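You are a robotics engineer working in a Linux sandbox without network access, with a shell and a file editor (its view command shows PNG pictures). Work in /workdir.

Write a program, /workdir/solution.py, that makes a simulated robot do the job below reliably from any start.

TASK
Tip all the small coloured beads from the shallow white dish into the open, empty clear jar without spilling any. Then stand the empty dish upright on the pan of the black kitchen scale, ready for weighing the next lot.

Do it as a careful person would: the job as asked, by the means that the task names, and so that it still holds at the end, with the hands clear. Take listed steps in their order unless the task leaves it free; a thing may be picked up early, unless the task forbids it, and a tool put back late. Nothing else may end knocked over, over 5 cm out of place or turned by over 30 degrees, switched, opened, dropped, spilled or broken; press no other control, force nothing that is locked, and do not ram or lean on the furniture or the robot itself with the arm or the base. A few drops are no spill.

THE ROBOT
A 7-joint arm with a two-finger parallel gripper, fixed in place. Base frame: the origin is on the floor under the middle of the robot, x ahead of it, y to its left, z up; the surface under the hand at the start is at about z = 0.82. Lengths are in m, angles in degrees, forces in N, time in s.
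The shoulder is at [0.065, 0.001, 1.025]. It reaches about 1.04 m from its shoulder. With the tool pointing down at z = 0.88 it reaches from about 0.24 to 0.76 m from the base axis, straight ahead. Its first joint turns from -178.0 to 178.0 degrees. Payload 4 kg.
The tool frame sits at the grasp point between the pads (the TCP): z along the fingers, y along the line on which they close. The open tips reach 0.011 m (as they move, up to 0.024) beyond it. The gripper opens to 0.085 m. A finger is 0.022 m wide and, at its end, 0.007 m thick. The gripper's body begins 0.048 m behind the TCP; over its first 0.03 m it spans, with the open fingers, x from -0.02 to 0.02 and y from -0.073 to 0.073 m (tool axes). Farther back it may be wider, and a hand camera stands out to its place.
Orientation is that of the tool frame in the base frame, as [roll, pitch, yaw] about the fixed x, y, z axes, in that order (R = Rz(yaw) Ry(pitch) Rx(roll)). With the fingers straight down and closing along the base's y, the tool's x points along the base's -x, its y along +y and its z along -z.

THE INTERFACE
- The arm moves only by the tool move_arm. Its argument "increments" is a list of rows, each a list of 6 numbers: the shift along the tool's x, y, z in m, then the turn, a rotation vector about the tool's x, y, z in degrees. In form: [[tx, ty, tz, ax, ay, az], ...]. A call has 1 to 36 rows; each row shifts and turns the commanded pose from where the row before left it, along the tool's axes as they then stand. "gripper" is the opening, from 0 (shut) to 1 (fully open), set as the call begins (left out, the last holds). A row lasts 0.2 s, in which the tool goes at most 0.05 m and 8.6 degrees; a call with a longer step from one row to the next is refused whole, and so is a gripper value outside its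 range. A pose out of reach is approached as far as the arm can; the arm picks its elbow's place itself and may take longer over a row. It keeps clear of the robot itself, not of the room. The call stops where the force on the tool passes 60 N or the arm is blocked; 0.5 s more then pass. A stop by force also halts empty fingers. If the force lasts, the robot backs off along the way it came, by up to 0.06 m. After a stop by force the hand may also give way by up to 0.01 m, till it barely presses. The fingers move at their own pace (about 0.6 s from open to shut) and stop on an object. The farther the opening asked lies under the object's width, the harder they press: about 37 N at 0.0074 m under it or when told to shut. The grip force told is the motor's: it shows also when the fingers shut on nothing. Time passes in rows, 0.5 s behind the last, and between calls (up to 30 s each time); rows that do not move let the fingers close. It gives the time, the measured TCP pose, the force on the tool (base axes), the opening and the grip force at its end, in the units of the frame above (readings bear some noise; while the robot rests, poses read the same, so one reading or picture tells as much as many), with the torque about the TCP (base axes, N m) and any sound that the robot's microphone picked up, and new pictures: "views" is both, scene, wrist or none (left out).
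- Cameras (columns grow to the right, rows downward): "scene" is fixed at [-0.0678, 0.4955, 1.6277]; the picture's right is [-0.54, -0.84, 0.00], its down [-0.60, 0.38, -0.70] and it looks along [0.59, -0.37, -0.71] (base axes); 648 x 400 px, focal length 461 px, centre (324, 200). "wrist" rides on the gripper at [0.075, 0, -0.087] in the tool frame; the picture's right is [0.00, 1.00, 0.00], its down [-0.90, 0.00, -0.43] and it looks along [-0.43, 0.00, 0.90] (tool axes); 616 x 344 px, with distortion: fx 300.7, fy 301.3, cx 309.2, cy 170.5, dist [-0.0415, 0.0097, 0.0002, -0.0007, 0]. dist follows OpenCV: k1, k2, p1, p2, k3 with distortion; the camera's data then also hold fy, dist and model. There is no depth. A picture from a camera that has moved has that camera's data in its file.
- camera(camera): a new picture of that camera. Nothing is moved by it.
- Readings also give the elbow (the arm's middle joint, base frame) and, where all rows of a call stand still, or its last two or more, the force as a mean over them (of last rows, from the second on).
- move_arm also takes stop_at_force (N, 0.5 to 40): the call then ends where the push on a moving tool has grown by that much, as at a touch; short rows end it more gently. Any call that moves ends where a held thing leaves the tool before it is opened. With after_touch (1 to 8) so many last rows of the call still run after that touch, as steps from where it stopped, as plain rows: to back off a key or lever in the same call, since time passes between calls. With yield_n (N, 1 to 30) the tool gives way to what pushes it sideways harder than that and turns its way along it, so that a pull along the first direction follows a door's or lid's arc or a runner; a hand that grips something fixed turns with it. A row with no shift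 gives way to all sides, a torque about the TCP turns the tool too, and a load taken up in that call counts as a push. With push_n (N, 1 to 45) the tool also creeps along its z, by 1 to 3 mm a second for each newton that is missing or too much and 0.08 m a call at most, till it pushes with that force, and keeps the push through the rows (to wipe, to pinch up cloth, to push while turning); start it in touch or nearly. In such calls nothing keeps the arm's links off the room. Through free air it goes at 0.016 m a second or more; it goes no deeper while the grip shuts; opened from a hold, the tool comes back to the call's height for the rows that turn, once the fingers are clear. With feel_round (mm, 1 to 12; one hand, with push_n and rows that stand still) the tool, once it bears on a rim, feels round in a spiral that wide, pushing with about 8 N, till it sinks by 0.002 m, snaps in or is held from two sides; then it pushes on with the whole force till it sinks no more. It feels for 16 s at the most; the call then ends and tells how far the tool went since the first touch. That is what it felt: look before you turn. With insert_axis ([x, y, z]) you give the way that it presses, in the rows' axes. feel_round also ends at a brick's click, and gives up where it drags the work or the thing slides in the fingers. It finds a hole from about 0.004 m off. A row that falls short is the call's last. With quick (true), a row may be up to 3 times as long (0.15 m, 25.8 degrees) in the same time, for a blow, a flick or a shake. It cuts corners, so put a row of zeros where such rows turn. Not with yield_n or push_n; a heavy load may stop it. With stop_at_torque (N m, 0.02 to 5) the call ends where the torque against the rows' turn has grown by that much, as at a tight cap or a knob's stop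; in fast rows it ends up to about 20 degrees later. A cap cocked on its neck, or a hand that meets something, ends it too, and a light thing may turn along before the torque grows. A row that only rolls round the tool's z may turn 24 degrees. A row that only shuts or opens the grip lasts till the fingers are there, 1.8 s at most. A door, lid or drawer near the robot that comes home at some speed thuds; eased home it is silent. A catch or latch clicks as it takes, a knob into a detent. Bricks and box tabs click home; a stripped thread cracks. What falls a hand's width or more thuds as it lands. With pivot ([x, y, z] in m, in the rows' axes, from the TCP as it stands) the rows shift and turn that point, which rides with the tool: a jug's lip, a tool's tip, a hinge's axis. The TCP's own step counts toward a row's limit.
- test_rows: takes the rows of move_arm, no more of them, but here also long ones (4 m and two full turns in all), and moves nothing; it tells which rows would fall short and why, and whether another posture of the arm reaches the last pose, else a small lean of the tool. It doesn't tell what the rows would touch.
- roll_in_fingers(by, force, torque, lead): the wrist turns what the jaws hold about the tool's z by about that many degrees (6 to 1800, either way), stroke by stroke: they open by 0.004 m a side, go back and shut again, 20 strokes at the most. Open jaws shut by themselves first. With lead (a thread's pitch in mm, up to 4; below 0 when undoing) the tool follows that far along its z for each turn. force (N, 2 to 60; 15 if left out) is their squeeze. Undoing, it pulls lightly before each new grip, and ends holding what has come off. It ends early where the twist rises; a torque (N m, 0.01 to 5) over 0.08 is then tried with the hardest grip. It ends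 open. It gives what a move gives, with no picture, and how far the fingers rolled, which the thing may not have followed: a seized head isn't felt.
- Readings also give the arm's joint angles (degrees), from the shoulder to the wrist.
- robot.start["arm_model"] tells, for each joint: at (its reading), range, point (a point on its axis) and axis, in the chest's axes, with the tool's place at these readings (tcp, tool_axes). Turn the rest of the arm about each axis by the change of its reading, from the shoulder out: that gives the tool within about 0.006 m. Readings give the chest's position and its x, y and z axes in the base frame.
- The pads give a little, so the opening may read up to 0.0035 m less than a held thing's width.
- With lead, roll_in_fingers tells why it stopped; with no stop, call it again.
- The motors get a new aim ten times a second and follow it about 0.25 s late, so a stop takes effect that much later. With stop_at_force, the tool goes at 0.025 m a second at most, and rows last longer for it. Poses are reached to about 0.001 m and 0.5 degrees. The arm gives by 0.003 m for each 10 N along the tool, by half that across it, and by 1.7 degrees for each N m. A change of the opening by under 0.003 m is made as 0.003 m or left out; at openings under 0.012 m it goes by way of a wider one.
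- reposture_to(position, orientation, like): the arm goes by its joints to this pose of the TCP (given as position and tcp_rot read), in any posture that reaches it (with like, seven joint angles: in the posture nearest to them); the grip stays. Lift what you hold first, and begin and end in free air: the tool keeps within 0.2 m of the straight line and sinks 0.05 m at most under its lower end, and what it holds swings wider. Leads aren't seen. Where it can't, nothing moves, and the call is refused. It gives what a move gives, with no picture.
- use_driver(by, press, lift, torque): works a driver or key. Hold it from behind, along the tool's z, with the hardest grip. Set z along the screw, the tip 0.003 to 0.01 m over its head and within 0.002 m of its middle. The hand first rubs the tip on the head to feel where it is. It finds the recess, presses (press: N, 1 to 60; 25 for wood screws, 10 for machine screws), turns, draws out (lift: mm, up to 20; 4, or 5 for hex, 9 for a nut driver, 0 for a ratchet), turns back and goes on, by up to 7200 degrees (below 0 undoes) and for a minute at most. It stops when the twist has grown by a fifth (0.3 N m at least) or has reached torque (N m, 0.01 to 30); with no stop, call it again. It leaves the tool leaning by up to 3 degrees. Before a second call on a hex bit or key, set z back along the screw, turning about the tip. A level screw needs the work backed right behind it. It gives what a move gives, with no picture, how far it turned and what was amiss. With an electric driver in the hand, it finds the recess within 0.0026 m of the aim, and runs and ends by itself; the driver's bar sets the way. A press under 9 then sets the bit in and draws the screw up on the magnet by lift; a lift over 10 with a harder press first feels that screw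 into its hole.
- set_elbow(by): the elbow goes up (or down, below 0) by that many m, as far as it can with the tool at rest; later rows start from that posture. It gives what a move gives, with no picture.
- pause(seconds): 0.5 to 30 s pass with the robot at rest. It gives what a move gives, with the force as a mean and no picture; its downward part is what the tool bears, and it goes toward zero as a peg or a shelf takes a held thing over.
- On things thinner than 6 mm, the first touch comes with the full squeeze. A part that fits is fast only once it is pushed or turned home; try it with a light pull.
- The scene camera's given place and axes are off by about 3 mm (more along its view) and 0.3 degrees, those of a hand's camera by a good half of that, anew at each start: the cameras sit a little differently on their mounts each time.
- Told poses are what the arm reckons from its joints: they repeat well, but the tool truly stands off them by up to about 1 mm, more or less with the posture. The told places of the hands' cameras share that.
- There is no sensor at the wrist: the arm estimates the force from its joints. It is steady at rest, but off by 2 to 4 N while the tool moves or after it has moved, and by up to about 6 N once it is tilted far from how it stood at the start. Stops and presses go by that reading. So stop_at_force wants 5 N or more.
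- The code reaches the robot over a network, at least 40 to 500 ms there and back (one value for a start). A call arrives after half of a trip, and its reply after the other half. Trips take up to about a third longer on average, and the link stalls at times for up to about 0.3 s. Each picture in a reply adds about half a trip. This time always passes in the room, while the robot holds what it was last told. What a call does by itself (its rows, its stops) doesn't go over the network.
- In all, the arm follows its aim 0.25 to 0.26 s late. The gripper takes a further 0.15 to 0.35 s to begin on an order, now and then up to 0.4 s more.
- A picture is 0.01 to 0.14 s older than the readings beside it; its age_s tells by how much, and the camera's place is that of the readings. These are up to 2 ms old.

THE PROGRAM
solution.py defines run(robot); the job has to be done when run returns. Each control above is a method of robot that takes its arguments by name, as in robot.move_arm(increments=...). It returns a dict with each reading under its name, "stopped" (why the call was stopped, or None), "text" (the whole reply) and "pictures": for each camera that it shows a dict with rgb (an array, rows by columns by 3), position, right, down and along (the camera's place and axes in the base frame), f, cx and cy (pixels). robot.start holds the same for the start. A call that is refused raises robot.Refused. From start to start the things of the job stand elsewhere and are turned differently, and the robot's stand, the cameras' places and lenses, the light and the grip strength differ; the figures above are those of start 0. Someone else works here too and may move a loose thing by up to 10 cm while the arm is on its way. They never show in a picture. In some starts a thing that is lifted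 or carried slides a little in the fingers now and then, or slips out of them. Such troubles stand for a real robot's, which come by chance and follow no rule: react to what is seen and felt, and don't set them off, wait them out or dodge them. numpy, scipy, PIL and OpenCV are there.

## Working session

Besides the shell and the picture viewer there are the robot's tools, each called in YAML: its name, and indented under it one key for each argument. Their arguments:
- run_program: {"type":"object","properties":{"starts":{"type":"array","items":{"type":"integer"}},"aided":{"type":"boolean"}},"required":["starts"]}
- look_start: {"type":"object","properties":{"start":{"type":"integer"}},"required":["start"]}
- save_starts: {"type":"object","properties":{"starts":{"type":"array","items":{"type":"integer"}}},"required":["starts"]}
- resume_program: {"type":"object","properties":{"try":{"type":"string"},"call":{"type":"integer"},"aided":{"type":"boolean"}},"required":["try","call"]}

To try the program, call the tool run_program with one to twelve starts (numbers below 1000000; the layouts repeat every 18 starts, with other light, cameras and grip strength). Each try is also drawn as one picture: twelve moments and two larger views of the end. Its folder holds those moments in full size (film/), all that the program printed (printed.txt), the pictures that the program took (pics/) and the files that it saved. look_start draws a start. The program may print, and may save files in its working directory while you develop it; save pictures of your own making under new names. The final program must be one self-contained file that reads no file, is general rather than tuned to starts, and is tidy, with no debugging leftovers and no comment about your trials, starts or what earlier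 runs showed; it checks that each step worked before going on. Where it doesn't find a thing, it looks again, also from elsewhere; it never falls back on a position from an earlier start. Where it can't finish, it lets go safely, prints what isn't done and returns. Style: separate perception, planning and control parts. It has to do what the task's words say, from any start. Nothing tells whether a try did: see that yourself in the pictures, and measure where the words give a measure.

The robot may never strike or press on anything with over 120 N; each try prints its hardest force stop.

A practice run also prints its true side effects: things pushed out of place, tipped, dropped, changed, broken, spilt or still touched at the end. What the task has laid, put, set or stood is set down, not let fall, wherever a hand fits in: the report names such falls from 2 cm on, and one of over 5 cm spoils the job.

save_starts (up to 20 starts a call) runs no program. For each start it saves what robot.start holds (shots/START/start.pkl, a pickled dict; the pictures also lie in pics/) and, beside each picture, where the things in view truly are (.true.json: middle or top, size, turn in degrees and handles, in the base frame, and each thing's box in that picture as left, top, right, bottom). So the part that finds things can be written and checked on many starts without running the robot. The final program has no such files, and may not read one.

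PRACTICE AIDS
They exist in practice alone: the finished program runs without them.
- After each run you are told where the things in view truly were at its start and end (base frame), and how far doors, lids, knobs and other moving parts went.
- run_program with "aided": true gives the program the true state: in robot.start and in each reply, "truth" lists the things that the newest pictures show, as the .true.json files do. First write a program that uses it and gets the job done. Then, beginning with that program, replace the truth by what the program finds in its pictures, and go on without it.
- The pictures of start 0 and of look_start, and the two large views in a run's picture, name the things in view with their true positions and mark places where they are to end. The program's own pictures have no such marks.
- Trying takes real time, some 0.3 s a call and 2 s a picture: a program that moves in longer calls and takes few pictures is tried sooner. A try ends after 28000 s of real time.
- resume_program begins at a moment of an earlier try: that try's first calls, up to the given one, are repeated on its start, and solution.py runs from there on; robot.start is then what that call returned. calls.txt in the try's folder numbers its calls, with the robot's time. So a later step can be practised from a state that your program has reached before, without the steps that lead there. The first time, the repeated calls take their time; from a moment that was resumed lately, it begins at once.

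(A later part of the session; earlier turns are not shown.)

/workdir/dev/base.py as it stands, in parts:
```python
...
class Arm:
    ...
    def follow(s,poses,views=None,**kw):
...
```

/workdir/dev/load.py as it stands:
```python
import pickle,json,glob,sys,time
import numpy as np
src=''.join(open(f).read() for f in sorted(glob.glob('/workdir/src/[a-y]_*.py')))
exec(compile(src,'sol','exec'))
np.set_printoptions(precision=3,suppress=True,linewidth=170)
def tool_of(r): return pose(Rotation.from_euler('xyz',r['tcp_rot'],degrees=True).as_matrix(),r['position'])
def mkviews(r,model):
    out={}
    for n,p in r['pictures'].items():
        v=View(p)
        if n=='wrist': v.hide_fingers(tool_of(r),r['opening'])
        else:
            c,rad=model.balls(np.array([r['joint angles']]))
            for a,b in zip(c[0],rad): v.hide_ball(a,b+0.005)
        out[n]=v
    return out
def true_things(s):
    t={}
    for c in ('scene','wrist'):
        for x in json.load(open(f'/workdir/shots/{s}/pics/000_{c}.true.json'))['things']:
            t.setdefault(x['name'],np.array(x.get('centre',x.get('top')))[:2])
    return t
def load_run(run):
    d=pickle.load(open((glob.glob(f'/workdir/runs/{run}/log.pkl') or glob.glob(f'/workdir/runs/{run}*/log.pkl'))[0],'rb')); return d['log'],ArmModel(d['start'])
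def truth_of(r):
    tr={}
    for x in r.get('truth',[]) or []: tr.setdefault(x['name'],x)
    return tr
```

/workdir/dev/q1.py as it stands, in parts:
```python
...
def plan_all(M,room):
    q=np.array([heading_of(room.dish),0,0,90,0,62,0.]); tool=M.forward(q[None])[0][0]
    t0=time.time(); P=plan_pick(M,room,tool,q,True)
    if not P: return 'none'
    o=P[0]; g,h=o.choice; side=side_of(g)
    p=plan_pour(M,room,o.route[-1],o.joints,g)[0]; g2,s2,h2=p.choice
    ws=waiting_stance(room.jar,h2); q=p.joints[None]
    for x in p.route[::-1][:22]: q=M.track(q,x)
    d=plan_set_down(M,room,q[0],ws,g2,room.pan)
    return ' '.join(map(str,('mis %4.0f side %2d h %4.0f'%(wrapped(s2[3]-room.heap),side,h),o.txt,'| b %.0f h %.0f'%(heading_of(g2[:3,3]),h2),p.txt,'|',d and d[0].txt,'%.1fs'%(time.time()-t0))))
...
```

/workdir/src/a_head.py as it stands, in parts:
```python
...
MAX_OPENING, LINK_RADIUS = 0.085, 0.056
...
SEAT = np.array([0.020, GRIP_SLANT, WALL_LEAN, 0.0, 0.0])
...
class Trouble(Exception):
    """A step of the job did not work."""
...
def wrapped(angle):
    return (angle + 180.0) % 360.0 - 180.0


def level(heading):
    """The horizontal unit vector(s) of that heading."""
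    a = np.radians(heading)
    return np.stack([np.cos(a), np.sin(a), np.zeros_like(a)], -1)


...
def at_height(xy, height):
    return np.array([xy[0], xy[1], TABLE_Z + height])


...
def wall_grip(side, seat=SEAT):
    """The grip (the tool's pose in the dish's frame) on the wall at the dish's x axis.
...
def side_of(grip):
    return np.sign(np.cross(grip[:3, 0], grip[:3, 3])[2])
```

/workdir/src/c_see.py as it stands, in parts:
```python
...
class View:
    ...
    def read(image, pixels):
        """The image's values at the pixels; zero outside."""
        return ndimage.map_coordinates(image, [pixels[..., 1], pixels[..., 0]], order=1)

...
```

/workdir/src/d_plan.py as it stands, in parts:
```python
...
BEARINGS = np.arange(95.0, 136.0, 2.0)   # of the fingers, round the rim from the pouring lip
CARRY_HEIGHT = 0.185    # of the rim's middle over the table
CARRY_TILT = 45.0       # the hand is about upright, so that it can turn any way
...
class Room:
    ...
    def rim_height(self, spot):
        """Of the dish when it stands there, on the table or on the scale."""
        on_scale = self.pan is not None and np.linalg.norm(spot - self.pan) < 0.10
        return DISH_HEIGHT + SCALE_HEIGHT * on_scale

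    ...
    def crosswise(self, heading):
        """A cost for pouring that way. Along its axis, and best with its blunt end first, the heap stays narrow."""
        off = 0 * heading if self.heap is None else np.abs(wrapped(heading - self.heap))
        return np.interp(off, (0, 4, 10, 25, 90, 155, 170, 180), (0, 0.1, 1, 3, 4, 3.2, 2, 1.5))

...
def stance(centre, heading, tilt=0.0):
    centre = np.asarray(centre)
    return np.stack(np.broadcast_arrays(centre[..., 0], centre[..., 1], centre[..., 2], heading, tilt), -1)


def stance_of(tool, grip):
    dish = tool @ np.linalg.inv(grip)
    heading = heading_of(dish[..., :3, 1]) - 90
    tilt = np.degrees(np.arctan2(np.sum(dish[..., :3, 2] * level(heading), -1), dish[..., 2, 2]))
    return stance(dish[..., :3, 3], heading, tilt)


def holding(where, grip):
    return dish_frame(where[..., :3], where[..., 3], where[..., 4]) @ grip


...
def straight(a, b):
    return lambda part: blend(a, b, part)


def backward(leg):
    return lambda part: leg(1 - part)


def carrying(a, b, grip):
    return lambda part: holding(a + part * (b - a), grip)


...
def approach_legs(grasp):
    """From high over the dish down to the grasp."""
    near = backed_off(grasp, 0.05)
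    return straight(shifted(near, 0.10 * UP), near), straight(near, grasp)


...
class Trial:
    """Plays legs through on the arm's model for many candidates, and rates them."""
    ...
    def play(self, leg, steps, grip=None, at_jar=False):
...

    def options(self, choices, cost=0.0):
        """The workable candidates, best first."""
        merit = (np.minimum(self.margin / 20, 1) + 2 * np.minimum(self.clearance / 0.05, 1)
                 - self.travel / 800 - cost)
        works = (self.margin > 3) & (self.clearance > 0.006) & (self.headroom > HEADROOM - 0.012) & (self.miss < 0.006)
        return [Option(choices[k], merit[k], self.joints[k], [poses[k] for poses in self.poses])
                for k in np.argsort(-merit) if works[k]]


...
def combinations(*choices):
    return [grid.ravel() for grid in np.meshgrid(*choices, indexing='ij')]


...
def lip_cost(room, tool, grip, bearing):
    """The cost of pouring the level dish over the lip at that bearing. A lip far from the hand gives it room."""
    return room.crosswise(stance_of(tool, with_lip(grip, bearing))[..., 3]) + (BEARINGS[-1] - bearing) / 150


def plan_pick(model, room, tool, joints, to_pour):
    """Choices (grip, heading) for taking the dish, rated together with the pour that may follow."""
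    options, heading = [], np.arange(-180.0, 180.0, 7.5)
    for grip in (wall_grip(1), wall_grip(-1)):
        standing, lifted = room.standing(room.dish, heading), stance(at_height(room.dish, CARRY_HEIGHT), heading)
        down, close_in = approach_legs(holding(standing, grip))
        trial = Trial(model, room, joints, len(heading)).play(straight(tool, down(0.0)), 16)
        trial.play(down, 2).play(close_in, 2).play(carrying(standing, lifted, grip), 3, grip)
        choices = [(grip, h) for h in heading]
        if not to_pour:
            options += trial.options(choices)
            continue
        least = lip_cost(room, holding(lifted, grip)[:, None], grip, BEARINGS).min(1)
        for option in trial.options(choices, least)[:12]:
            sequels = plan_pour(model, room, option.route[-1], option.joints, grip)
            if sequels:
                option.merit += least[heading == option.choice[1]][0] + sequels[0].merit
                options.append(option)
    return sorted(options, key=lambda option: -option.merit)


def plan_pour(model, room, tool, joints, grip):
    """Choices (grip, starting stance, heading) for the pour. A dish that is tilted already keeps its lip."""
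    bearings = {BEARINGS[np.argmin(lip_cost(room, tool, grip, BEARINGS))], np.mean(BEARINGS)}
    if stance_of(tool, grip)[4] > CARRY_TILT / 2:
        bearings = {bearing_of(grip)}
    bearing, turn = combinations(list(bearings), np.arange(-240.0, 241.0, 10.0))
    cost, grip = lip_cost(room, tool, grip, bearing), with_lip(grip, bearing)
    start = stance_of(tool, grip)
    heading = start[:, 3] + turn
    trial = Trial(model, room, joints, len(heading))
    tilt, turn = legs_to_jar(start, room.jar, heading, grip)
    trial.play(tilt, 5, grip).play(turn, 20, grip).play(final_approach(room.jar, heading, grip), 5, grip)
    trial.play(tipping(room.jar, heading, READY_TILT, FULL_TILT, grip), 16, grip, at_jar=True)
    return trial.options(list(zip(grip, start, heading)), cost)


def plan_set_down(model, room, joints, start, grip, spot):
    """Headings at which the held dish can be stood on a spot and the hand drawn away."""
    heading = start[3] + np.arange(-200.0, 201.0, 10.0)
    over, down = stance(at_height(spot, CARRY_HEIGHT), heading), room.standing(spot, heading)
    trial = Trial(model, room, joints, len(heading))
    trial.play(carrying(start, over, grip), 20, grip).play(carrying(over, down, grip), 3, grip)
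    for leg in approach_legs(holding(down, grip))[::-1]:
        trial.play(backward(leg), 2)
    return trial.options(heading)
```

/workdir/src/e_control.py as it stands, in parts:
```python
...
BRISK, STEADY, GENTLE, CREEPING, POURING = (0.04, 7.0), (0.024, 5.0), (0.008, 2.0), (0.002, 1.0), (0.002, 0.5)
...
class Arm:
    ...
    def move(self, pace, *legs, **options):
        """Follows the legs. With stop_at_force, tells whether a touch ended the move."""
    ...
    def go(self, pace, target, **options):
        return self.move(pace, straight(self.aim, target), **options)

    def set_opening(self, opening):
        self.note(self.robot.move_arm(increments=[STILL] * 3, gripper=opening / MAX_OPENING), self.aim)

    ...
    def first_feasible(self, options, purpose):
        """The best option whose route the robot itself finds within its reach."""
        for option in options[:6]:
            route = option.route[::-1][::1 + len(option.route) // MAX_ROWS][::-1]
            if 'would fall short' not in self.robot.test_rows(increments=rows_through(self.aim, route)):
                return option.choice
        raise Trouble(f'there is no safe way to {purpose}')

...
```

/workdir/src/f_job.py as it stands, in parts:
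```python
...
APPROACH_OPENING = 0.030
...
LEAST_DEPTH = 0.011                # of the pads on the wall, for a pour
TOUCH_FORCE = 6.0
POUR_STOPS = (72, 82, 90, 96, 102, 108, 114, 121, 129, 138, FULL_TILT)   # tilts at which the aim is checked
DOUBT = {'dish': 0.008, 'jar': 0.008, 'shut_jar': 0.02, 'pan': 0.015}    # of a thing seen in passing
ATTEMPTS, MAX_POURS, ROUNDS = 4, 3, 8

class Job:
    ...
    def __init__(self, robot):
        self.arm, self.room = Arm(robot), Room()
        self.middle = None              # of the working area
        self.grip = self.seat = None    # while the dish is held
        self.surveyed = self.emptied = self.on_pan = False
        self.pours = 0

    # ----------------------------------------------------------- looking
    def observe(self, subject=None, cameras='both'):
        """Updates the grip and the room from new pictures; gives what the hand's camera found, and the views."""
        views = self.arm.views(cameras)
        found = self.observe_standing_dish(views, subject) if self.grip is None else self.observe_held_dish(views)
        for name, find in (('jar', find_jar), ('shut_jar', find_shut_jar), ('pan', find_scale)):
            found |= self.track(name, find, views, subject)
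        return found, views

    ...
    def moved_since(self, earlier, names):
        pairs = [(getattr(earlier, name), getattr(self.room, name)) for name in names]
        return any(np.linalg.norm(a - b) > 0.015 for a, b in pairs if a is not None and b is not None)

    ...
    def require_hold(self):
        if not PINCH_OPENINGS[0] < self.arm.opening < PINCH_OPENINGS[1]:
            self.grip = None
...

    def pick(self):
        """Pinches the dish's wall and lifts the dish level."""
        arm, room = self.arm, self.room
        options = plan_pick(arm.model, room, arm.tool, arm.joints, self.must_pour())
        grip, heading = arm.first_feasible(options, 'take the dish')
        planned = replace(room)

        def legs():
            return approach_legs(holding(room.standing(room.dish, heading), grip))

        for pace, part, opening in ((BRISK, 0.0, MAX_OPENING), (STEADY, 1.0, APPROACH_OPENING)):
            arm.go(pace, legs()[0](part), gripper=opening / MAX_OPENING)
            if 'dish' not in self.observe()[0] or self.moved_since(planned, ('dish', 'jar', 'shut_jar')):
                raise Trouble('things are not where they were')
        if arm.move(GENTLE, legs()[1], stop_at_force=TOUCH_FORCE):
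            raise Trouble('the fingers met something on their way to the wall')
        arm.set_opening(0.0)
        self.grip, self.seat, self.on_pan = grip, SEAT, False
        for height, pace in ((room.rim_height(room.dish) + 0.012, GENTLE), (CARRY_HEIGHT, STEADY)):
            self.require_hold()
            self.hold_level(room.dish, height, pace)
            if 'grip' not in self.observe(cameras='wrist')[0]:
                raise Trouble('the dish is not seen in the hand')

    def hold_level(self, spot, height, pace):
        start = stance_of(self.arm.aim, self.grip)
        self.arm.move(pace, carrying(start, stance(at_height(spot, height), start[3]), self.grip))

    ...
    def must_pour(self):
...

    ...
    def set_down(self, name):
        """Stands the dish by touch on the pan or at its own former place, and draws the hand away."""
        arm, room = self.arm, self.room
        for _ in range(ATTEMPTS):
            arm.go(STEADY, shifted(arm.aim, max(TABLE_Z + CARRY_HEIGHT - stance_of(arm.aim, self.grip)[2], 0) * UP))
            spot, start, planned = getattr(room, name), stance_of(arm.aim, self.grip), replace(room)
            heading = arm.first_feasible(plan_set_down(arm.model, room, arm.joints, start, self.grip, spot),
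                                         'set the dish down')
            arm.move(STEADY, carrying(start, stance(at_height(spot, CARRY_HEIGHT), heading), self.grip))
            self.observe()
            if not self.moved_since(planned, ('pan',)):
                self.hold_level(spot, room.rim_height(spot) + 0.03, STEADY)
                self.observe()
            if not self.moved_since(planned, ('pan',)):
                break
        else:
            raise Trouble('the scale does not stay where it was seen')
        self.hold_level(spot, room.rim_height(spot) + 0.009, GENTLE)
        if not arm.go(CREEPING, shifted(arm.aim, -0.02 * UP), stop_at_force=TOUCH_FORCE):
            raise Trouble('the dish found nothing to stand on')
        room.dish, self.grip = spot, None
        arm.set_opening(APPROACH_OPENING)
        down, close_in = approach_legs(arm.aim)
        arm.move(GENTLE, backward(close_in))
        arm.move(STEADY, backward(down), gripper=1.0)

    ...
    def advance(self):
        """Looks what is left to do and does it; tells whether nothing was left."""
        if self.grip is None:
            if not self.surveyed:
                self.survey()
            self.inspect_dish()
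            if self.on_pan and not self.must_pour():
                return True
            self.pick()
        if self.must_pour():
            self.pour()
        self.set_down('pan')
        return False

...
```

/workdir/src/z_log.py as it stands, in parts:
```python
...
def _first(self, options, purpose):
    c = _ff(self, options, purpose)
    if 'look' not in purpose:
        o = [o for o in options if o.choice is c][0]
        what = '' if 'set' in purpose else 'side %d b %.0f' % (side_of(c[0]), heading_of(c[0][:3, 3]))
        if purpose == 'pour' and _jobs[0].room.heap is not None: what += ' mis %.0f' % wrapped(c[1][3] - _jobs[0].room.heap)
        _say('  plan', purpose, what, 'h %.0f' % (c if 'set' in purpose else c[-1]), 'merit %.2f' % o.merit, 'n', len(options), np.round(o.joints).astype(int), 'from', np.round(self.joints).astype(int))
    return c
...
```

View /workdir/m.png

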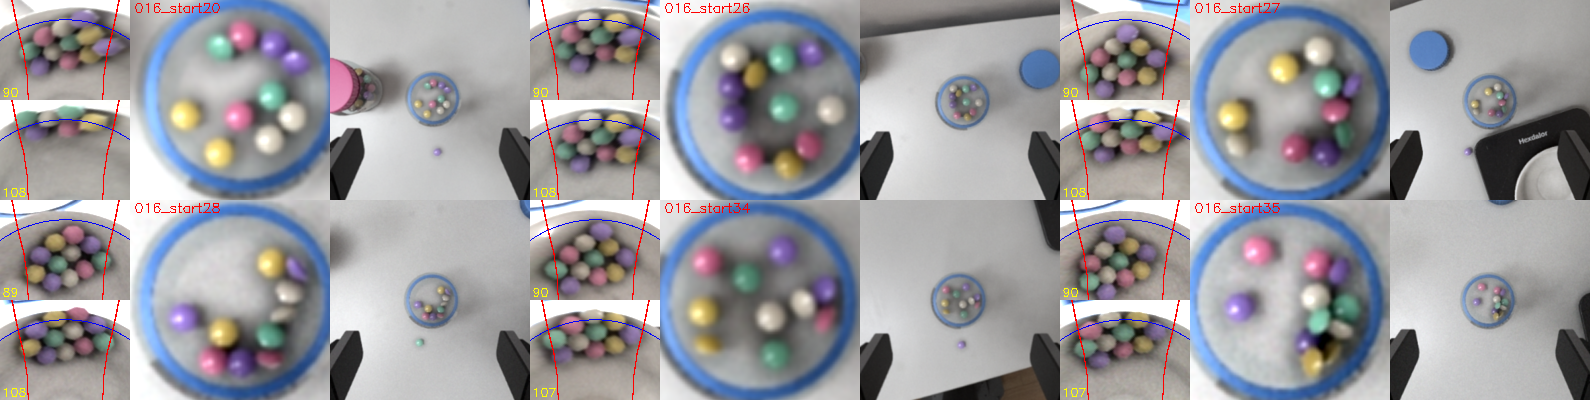

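```bash
cd /workdir && python - <<'EOF'
def sub(path, a, b):
    s=open(path).read(); assert a in s, (path, a); open(path,'w').write(s.replace(a,b))
p='src/d_plan.py'
sub(p,'''Along its axis, and best with its blunt end first, the heap stays narrow."""''','''Only with its blunt end first does the heap stay narrower than the jar."""''')
sub(p,"(0, 4, 10, 25, 90, 155, 170, 180), (0, 0.1, 1, 3, 4, 3.2, 2, 1.5))","(0, 4, 12, 180), (0, 0.1, 1.2, 3))")
sub(p,"CARRY_HEIGHT = 0.185 ","HOVER = 0.012           # of the dish over its place, just after the pinch\nCARRY_HEIGHT = 0.185 ")
s=open(p).read()
a=s.index('def plan_pick'); b=s.index('def plan_pour')
s=s[:a]+'''def trial_of_grasp(model, room, tool, joints, grip, heading):
    down, close_in = approach_legs(holding(room.standing(room.dish, heading), grip))
    return Trial(model, room, joints, len(heading)).play(straight(tool, down(0.0)), 16).play(down, 2).play(close_in, 2)


def plan_pick(model, room, tool, joints, to_pour):
    """Choices (grip, heading, the lip's heading) for taking the dish, rated with the pour that may follow."""
    options, heading = [], np.arange(-180.0, 180.0, 7.5)
    standing, lifted = room.standing(room.dish, heading), stance(at_height(room.dish, CARRY_HEIGHT), heading)
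    for grip in (wall_grip(1), wall_grip(-1)):
        trial = trial_of_grasp(model, room, tool, joints, grip, heading).play(carrying(standing, lifted, grip), 3, grip)
        if not to_pour:
            options += trial.options([(grip, h, None) for h in heading])
            continue
        least = lip_cost(room, holding(lifted, grip)[:, None], grip, BEARINGS).min(1)
        for option in trial.options(range(len(heading)), least)[:12]:
            for pour in plan_pour(model, room, option.route[-1], option.joints, grip)[:1]:
                options.append(replace(option, choice=(grip, heading[option.choice], pour.choice[1][3]),
                                       merit=option.merit + least[option.choice] + pour.merit))
    return sorted(options, key=lambda option: -option.merit)


def plan_turn(model, room, tool, joints, by):
    """Choices (grip, heading, turn) for turning the dish where it stands: by that angle, else by a part of it."""
    options, (heading, turn) = [], combinations(np.arange(-180.0, 180.0, 7.5), by * np.array([1.0, 0.7, 0.4]))
    before, after = room.standing(room.dish, heading), room.standing(room.dish, heading + turn)
    for grip in (wall_grip(1), wall_grip(-1)):
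        trial = trial_of_grasp(model, room, tool, joints, grip, heading).play(carrying(before, after, grip), 10)
        options += trial.let_go(holding(after, grip)).options(
            [(grip, *choice) for choice in zip(heading, turn)], np.abs(by - turn) / 10)
    return sorted(options, key=lambda option: -option.merit)


'''+s[b:]
open(p,'w').write(s)
sub(p,'''    for leg in approach_legs(holding(down, grip))[::-1]:
        trial.play(backward(leg), 2)
    return trial.options(heading)''','''    return trial.let_go(holding(down, grip)).options(heading)''')
sub(p,'''    def options(self, choices''','''    def let_go(self, grasp):
        down, close_in = approach_legs(grasp)
        return self.play(backward(close_in), 2).play(backward(down), 2)

    def options(self, choices''')
p='src/f_job.py'
s=open(p).read()
a=s.index('    def pick(self)'); b=s.index('    def hold_level')
s=s[:a]+'''    def take_dish(self):
        """Lifts the dish level. If its heap cannot be poured lengthwise, only turns the dish where it stands."""
        arm, room = self.arm, self.room
        options = plan_pick(arm.model, room, arm.tool, arm.joints, self.must_pour())
        grip, heading, lip = arm.first_feasible(options, 'take the dish')
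        askew = 0.0 if lip is None or room.heap is None else wrapped(lip - room.heap)
        if abs(askew) > MAX_ASKEW and self.turns < MAX_TURNS:
            self.turns += 1
            options = plan_turn(arm.model, room, arm.tool, arm.joints, askew)
            self.turn_dish(*arm.first_feasible(options, 'turn the dish'))
        else:
            self.grasp(grip, heading)
            self.lift(CARRY_HEIGHT, STEADY)

    def turn_dish(self, grip, heading, by):
        self.grasp(grip, heading)
        start = stance_of(self.arm.aim, self.grip)
        self.arm.move(STEADY, carrying(start, stance(start[:3], start[3] + by), self.grip))
        self.observe(cameras='wrist')
        self.release(self.room.dish)

    def grasp(self, grip, heading):
        """Pinches the dish's wall and raises the dish just clear of its place."""
        arm, room = self.arm, self.room
        planned = replace(room)

        def legs():
            return approach_legs(holding(room.standing(room.dish, heading), grip))

        for pace, part, opening in ((BRISK, 0.0, MAX_OPENING), (STEADY, 1.0, APPROACH_OPENING)):
            arm.go(pace, legs()[0](part), gripper=opening / MAX_OPENING)
            if 'dish' not in self.observe()[0] or self.moved_since(planned, ('dish', 'jar', 'shut_jar')):
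                raise Trouble('things are not where they were')
        if arm.move(GENTLE, legs()[1], stop_at_force=TOUCH_FORCE):
            raise Trouble('the fingers met something on their way to the wall')
        arm.set_opening(0.0)
        self.grip, self.seat, self.on_pan = grip, SEAT, False
        self.lift(room.rim_height(room.dish) + HOVER, GENTLE)

    def lift(self, height, pace):
        self.require_hold()
        self.hold_level(self.room.dish, height, pace)
        if 'grip' not in self.observe(cameras='wrist')[0]:
            raise Trouble('the dish is not seen in the hand')

'''+s[b:]
open(p,'w').write(s)
sub(p,'''            raise Trouble('the scale does not stay where it was seen')
''','''            raise Trouble('the scale does not stay where it was seen')
        self.release(spot)

    def release(self, spot):
        """Lowers the dish till it touches, lets go and draws the hand away."""
        arm, room = self.arm, self.room
''')
sub(p,'''"""Stands the dish by touch on the pan or at its own former place, and draws the hand away."""''','''"""Stands the dish on the pan or at its own former place."""''')
sub(p,'''            self.pick()
''','''            self.take_dish()
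            return False
''')
sub(p,"ATTEMPTS, MAX_POURS, ROUNDS = 4, 3, 8","ATTEMPTS, MAX_TURNS, MAX_POURS, ROUNDS = 4, 3, 3, 16")
sub(p,"TOUCH_FORCE = 6.0\n","MAX_ASKEW = 6.0                    # of the heap to the way of the pour\nTOUCH_FORCE = 6.0\n")
sub(p,"self.pours = 0\n","self.turns = self.pours = 0\n")
p='src/z_log.py'
sub(p,"'h %.0f' % (c if 'set' in purpose else c[-1])","'h %.0f' % (c if 'set' in purpose else c[-1] if purpose == 'pour' else c[1]), 'by %.0f' % c[2] if 'turn' in purpose else ''")
s=open('dev/q1.py').read()
s=s.replace("o=P[0]; g,h=o.choice; side=side_of(g)","""o=P[0]; g,h,lip=o.choice; side=side_of(g); by=wrapped(lip-room.heap)
    if abs(by)>MAX_ASKEW:
        T=plan_turn(M,room,tool,q,by)
        if not T: return 'noturn %.0f'%by
        room.heap+=T[0].choice[2]
        return 'TURN %.0f/%.0f %s || '%(T[0].choice[2],by,T[0].txt)+plan_all(M,room)""")
open('dev/q1.py','w').write(s)
EOF
(OMP_NUM_THREADS=1 python dev/q1.py 0 1 2 3 4 5 6 7 8 > /tmp/a.txt & OMP_NUM_THREADS=1 python dev/q1.py 9 10 11 12 13 14 15 16 17 > /tmp/b.txt; wait); cat /tmp/a.txt /tmp/b.txt | sed 's/ h0\.0[0-9]*//g'
```

```text
Traceback (most recent call last):
  File "/workdir/dev/q1.py", line 34, in <module>
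    for s in map(int,sys.argv[1:]): print(s,plan_all(*room_of(s)))
                                            ~~~~~~~~^^^^^^^^^^^^^
  File "/workdir/dev/q1.py", line 32, in plan_all
    return ' '.join(map(str,('mis %4.0f side %2d h %4.0f'%(wrapped(s2[3]-room.heap),side,h),o.txt,'| b %.0f h %.0f'%(heading_of(g2[:3,3]),h2),p.txt,'|',d and d[0].txt,'%.1fs'%(time.time()-t0))))
                                                                                            ^^^^^
AttributeError: 'Option' object has no attribute 'txt'
Traceback (most recent call last):
  File "/workdir/dev/q1.py", line 34, in <module>
    for s in map(int,sys.argv[1:]): print(s,plan_all(*room_of(s)))
                                            ~~~~~~~~^^^^^^^^^^^^^
  File "/workdir/dev/q1.py", line 27, in plan_all
    return 'TURN %.0f/%.0f %s || '%(T[0].choice[2],by,T[0].txt)+plan_all(M,room)
                                                                ~~~~~~~~^^^^^^^^
  File "/workdir/dev/q1.py", line 32, in plan_all
    return ' '.join(map(str,('mis %4.0f side %2d h %4.0f'%(wrapped(s2[3]-room.heap),side,h),o.txt,'| b %.0f h %.0f'%(heading_of(g2[:3,3]),h2),p.txt,'|',d and d[0].txt,'%.1fs'%(time.time()-t0))))
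                                                                                            ^^^^^
AttributeError: 'Option' object has no attribute 'txt'
```

```bash
cd /workdir && ls && wc -l src/*.py && cat src/a_head.py src/b_arm.py
```

```text
crops.py
dev
dump.py
m.png
m1.png
m_scene0.png
m_scene1.png
m_wrist0.png
m_wrist1.png
mont.py
pics
runs
sheet.py
shots
solution.py
src
start0
  139 src/a_head.py
   62 src/b_arm.py
  363 src/c_see.py
  269 src/d_plan.py
   91 src/e_control.py
  317 src/f_job.py
   78 src/z_log.py
 1319 total
"""Tip the beads from the dish into the open jar, then stand the dish on the scale.

The dish is pinched by its wall, tipped about its lip over the jar's mouth and
set down on the pan.  Parts: geometry, perception, planning, control, the job.
Lengths are in m and angles in degrees; poses are 4 x 4 matrices.
"""
from contextlib import suppress
from dataclasses import dataclass, field, replace

import cv2
import numpy as np
from scipy import ndimage
from scipy.optimize import least_squares
from scipy.spatial.transform import Rotation

# Sizes of the things. Heights count from the surface they stand on.
TABLE_Z = 0.82
DISH_RADIUS, DISH_HEIGHT = 0.0593, 0.040
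DISH_PROFILE = ((0.0593, 0.0), (0.053, 0.020), (0.046, 0.031), (0.030, 0.040))  # radius, depth
WALL_LEAN = 21.5                     # of the dish's wall, from the dish's axis
BEAD_RADIUS = 0.0055
JAR_RADIUS, JAR_HEIGHT = 0.032, 0.098
RING_RADIUS, RING_HEIGHT = 0.0253, 0.082   # the blue ring round the open jar's neck
LID_RADIUS, SHUT_JAR_HEIGHT = 0.027, 0.101
BOTTLE_RADIUS, BOTTLE_HEIGHT = 0.07, 0.27
SCALE_HALF, SCALE_HEIGHT = (0.110, 0.085), 0.018
PAN_OFFSET = 0.018                   # from the scale's middle, away from its display

# The robot. Its stand bears two posts: place (x, y), radius, height over the table.
MAX_OPENING, LINK_RADIUS = 0.085, 0.056
ROBOT_COLUMN, ROBOT_MAST = ((0.06, 0.0), 0.08, 0.28), ((-0.05, 0.17), 0.035, 1.0)

# How the fingers sit on the dish's wall: the depth of the pads' lowest corner under the rim, their slant
# within the wall (it keeps the wrist up in the pour), their lean and twist across it, their shift outward.
GRIP_SLANT = 40.0
SEAT = np.array([0.020, GRIP_SLANT, WALL_LEAN, 0.0, 0.0])
SEAT_SPREAD = np.array([0.006, 10.0, 3.0, 3.0, 0.001])     # how far the true seat may lie from this one
SLIDE_SPREAD = np.array([0.003, 5.0, 2.0, 2.0, 0.0007])    # and how much one slide may change it

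UP = np.array([0.0, 0.0, 1.0])


class Trouble(Exception):
    """A step of the job did not work."""


# ============================================================== geometry

def pose(rotation=np.eye(3), position=(0.0, 0.0, 0.0)):
    """Pose(s) from rotation matrices and positions; leading axes broadcast."""
    rotation, position = np.asarray(rotation, float), np.asarray(position, float)
    out = np.zeros(np.broadcast_shapes(rotation.shape[:-2], position.shape[:-1]) + (4, 4))
    out[..., :3, :3], out[..., :3, 3], out[..., 3, 3] = rotation, position, 1.0
    return out


def shifted(frame, by):
    return pose(position=by) @ frame


def carried(frame, points):
    """Points given in a frame (or in each of several), in the frame's parent."""
    return np.asarray(points) @ np.swapaxes(frame[..., :3, :3], -1, -2) + frame[..., None, :3, 3]


def unit(vector):
    return vector / np.linalg.norm(vector, axis=-1, keepdims=True)


def wrapped(angle):
    return (angle + 180.0) % 360.0 - 180.0


def level(heading):
    """The horizontal unit vector(s) of that heading."""
    a = np.radians(heading)
    return np.stack([np.cos(a), np.sin(a), np.zeros_like(a)], -1)


def heading_of(vector):
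    return np.degrees(np.arctan2(vector[..., 1], vector[..., 0]))


def at_height(xy, height):
    return np.array([xy[0], xy[1], TABLE_Z + height])


def spokes(count):
    return level(np.arange(count) * 360.0 / count)


def gap_between(a, b):
    """Distance and angle between two poses."""
    cosine = (np.einsum('...ij,...ij', a[..., :3, :3], b[..., :3, :3]) - 1) / 2
    return (np.linalg.norm(a[..., :3, 3] - b[..., :3, 3], axis=-1),
            np.degrees(np.arccos(np.clip(cosine, -1, 1))))


def blend(a, b, part):
    """The pose(s) that lie that part of the straight way from a to b."""
    a, b = np.broadcast_arrays(a, b)
    turn = Rotation.from_matrix(np.swapaxes(a[..., :3, :3], -1, -2) @ b[..., :3, :3]).as_rotvec()
    return pose(a[..., :3, :3] @ Rotation.from_rotvec(turn * part).as_matrix(),
                a[..., :3, 3] + part * (b[..., :3, 3] - a[..., :3, 3]))


def dish_frame(centre, heading, tilt=0.0):
    """The dish's frame: origin in the middle of the rim, x toward the pouring lip, z its axis."""
    heading, tilt = np.broadcast_arrays(np.asarray(heading, float), np.asarray(tilt, float))
    angles = np.stack([heading, tilt], -1).reshape(-1, 2)
    turn = Rotation.from_euler('ZY', angles, degrees=True).as_matrix()
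    return pose(turn.reshape(heading.shape + (3, 3)), centre)


def dish_outline(count=16):
    """Points on the dish's outside, in its frame."""
    return np.concatenate([spokes(count) * radius - UP * depth for radius, depth in DISH_PROFILE])


def wall_grip(side, seat=SEAT):
    """The grip (the tool's pose in the dish's frame) on the wall at the dish's x axis.

    The fingers slant clockwise for side 1 and the other way for side -1.
    """
    depth, slant, lean, twist, shift = np.moveaxis(seat, -1, 0)[..., None]
    slant, lean = np.radians(slant), np.radians(lean)
    out, ahead = level(side * twist[..., 0]), level(side * (twist[..., 0] - 90))
    down_wall = -out * np.sin(lean) - UP * np.cos(lean)
    z = down_wall * np.cos(slant) + ahead * np.sin(slant)
    x = ahead * np.cos(slant) - down_wall * np.sin(slant)
    corner = 0.024 * np.cos(slant) + 0.011 * np.sin(slant)
    position = level(0.0) * (DISH_RADIUS - 0.0025 + shift) + down_wall * (depth - corner) - 0.006 * ahead
    return pose(np.stack([x, np.cross(z, x), z], -1), position)


def side_of(grip):
    return np.sign(np.cross(grip[:3, 0], grip[:3, 3])[2])



class ArmModel:
    """Kinematics and rough shape of the arm, for many postures at once."""

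    # Balls round the hand: x, y, z in the tool frame and radius.
    FINGERS = np.array([[0, 0, 0.008, 0.020], [0, 0.022, -0.022, 0.022], [0, -0.022, -0.022, 0.022]])
    HAND = np.array([[0, 0.040, -0.058, 0.032], [0, -0.040, -0.058, 0.032], [0, 0, -0.085, 0.045],
                     [0, 0, -0.125, 0.048], [-0.045, 0, -0.105, 0.032], [0.080, 0, -0.097, 0.026],
                     [0.052, 0.025, -0.152, 0.030], [0.052, -0.025, -0.152, 0.030],
                     [0, 0, -0.170, 0.050], [0, 0, -0.215, 0.050], [0, 0, -0.260, 0.054], [0, 0, -0.310, 0.066]])

    def __init__(self, start):
        model, chest = start['arm_model'], pose(np.transpose(start['chest axes']), start['chest position'])
        self.zero, self.limits = np.array(model['at']), np.array(model['range'])
        self.points = carried(chest, model['point'])
        self.axes = unit(np.array(model['axis']) @ chest[:3, :3].T)
        tool = chest @ pose(np.transpose(model['tool_axes']), model['tcp'])
        self.tool = pose(Rotation.from_matrix(tool[:3, :3]).as_matrix(), tool[:3, 3])
        self.twists = np.zeros((7, 4, 4))
        for twist, axis, point in zip(self.twists, self.axes, self.points):
            twist[:3, :3], twist[:3, 3] = np.cross(np.eye(3), axis), np.cross(point, axis)

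    def forward(self, joints):
        """Tool poses, and a point on and the axis of each joint, for rows of joint angles."""
        angles = np.radians(joints - self.zero)[..., None, None]
        links = np.eye(4) + np.sin(angles) * self.twists + (1 - np.cos(angles)) * (self.twists @ self.twists)
        for k in range(1, 7):
            links[:, k] = links[:, k - 1] @ links[:, k]
        points = np.einsum('nkij,kj->nki', links[..., :3, :3], self.points) + links[..., :3, 3]
        return links[:, 6] @ self.tool, points, np.einsum('nkij,kj->nki', links[..., :3, :3], self.axes)

    def track(self, joints, target):
        """Joint angles for the target poses as the arm picks them: near, and away from the joints' ends."""
        lever, (low, high) = 0.3, self.limits.T
        for swerve in (6.0, 0.0):
            tool, points, axes = self.forward(joints)
            spin = np.cross(tool[:, :3, :3], target[..., :3, :3], axis=-2).sum(-1) / 2
            error = np.concatenate([target[..., :3, 3] - tool[:, :3, 3], lever * spin], -1)
            jacobian = np.concatenate([np.cross(axes, tool[:, None, :3, 3] - points), lever * axes], -1)
            inverse = jacobian @ np.linalg.inv(np.swapaxes(jacobian, 1, 2) @ jacobian + 0.015 ** 2 * np.eye(6))
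            joints = joints + np.degrees(np.einsum('nij,nj->ni', inverse, error))
            wish = 5 * (np.clip(joints, low + 15, high - 15) - joints)
            free = wish - np.einsum('nij,nkj,nk->ni', inverse, jacobian, wish)
            free *= np.minimum(1, swerve / (np.linalg.norm(free, axis=1, keepdims=True) + 1e-9))
            joints = np.clip(joints + free, low, high)
        return joints

    def balls(self, joints):
        """Centres and radii of balls that cover the fingers (first), hand, wrist and forearm."""
        tool, points, axes = self.forward(joints)
        hand = np.vstack([self.FINGERS, self.HAND])
        elbow, wrist = points[:, 3], points[:, 5]
        housing = [wrist + side * 0.022 * axes[:, 5] for side in (-1, 1)]
        forearm = [wrist + part * (elbow - wrist) for part in np.linspace(0.2, 1, 5)]
        centres = np.concatenate([carried(tool, hand[:, :3]), np.stack(housing + forearm, 1)], 1)
        return centres, np.r_[hand[:, 3], [0.052] * 2, [LINK_RADIUS] * 4, 0.075]


    def upper_arm(self, joints):
        """Points along the upper arm's axis."""
        points = self.forward(joints)[1]
        return points[:, 1:2] + np.linspace(0.2, 1, 9)[:, None] * (points[:, 3:4] - points[:, 1:2])
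```

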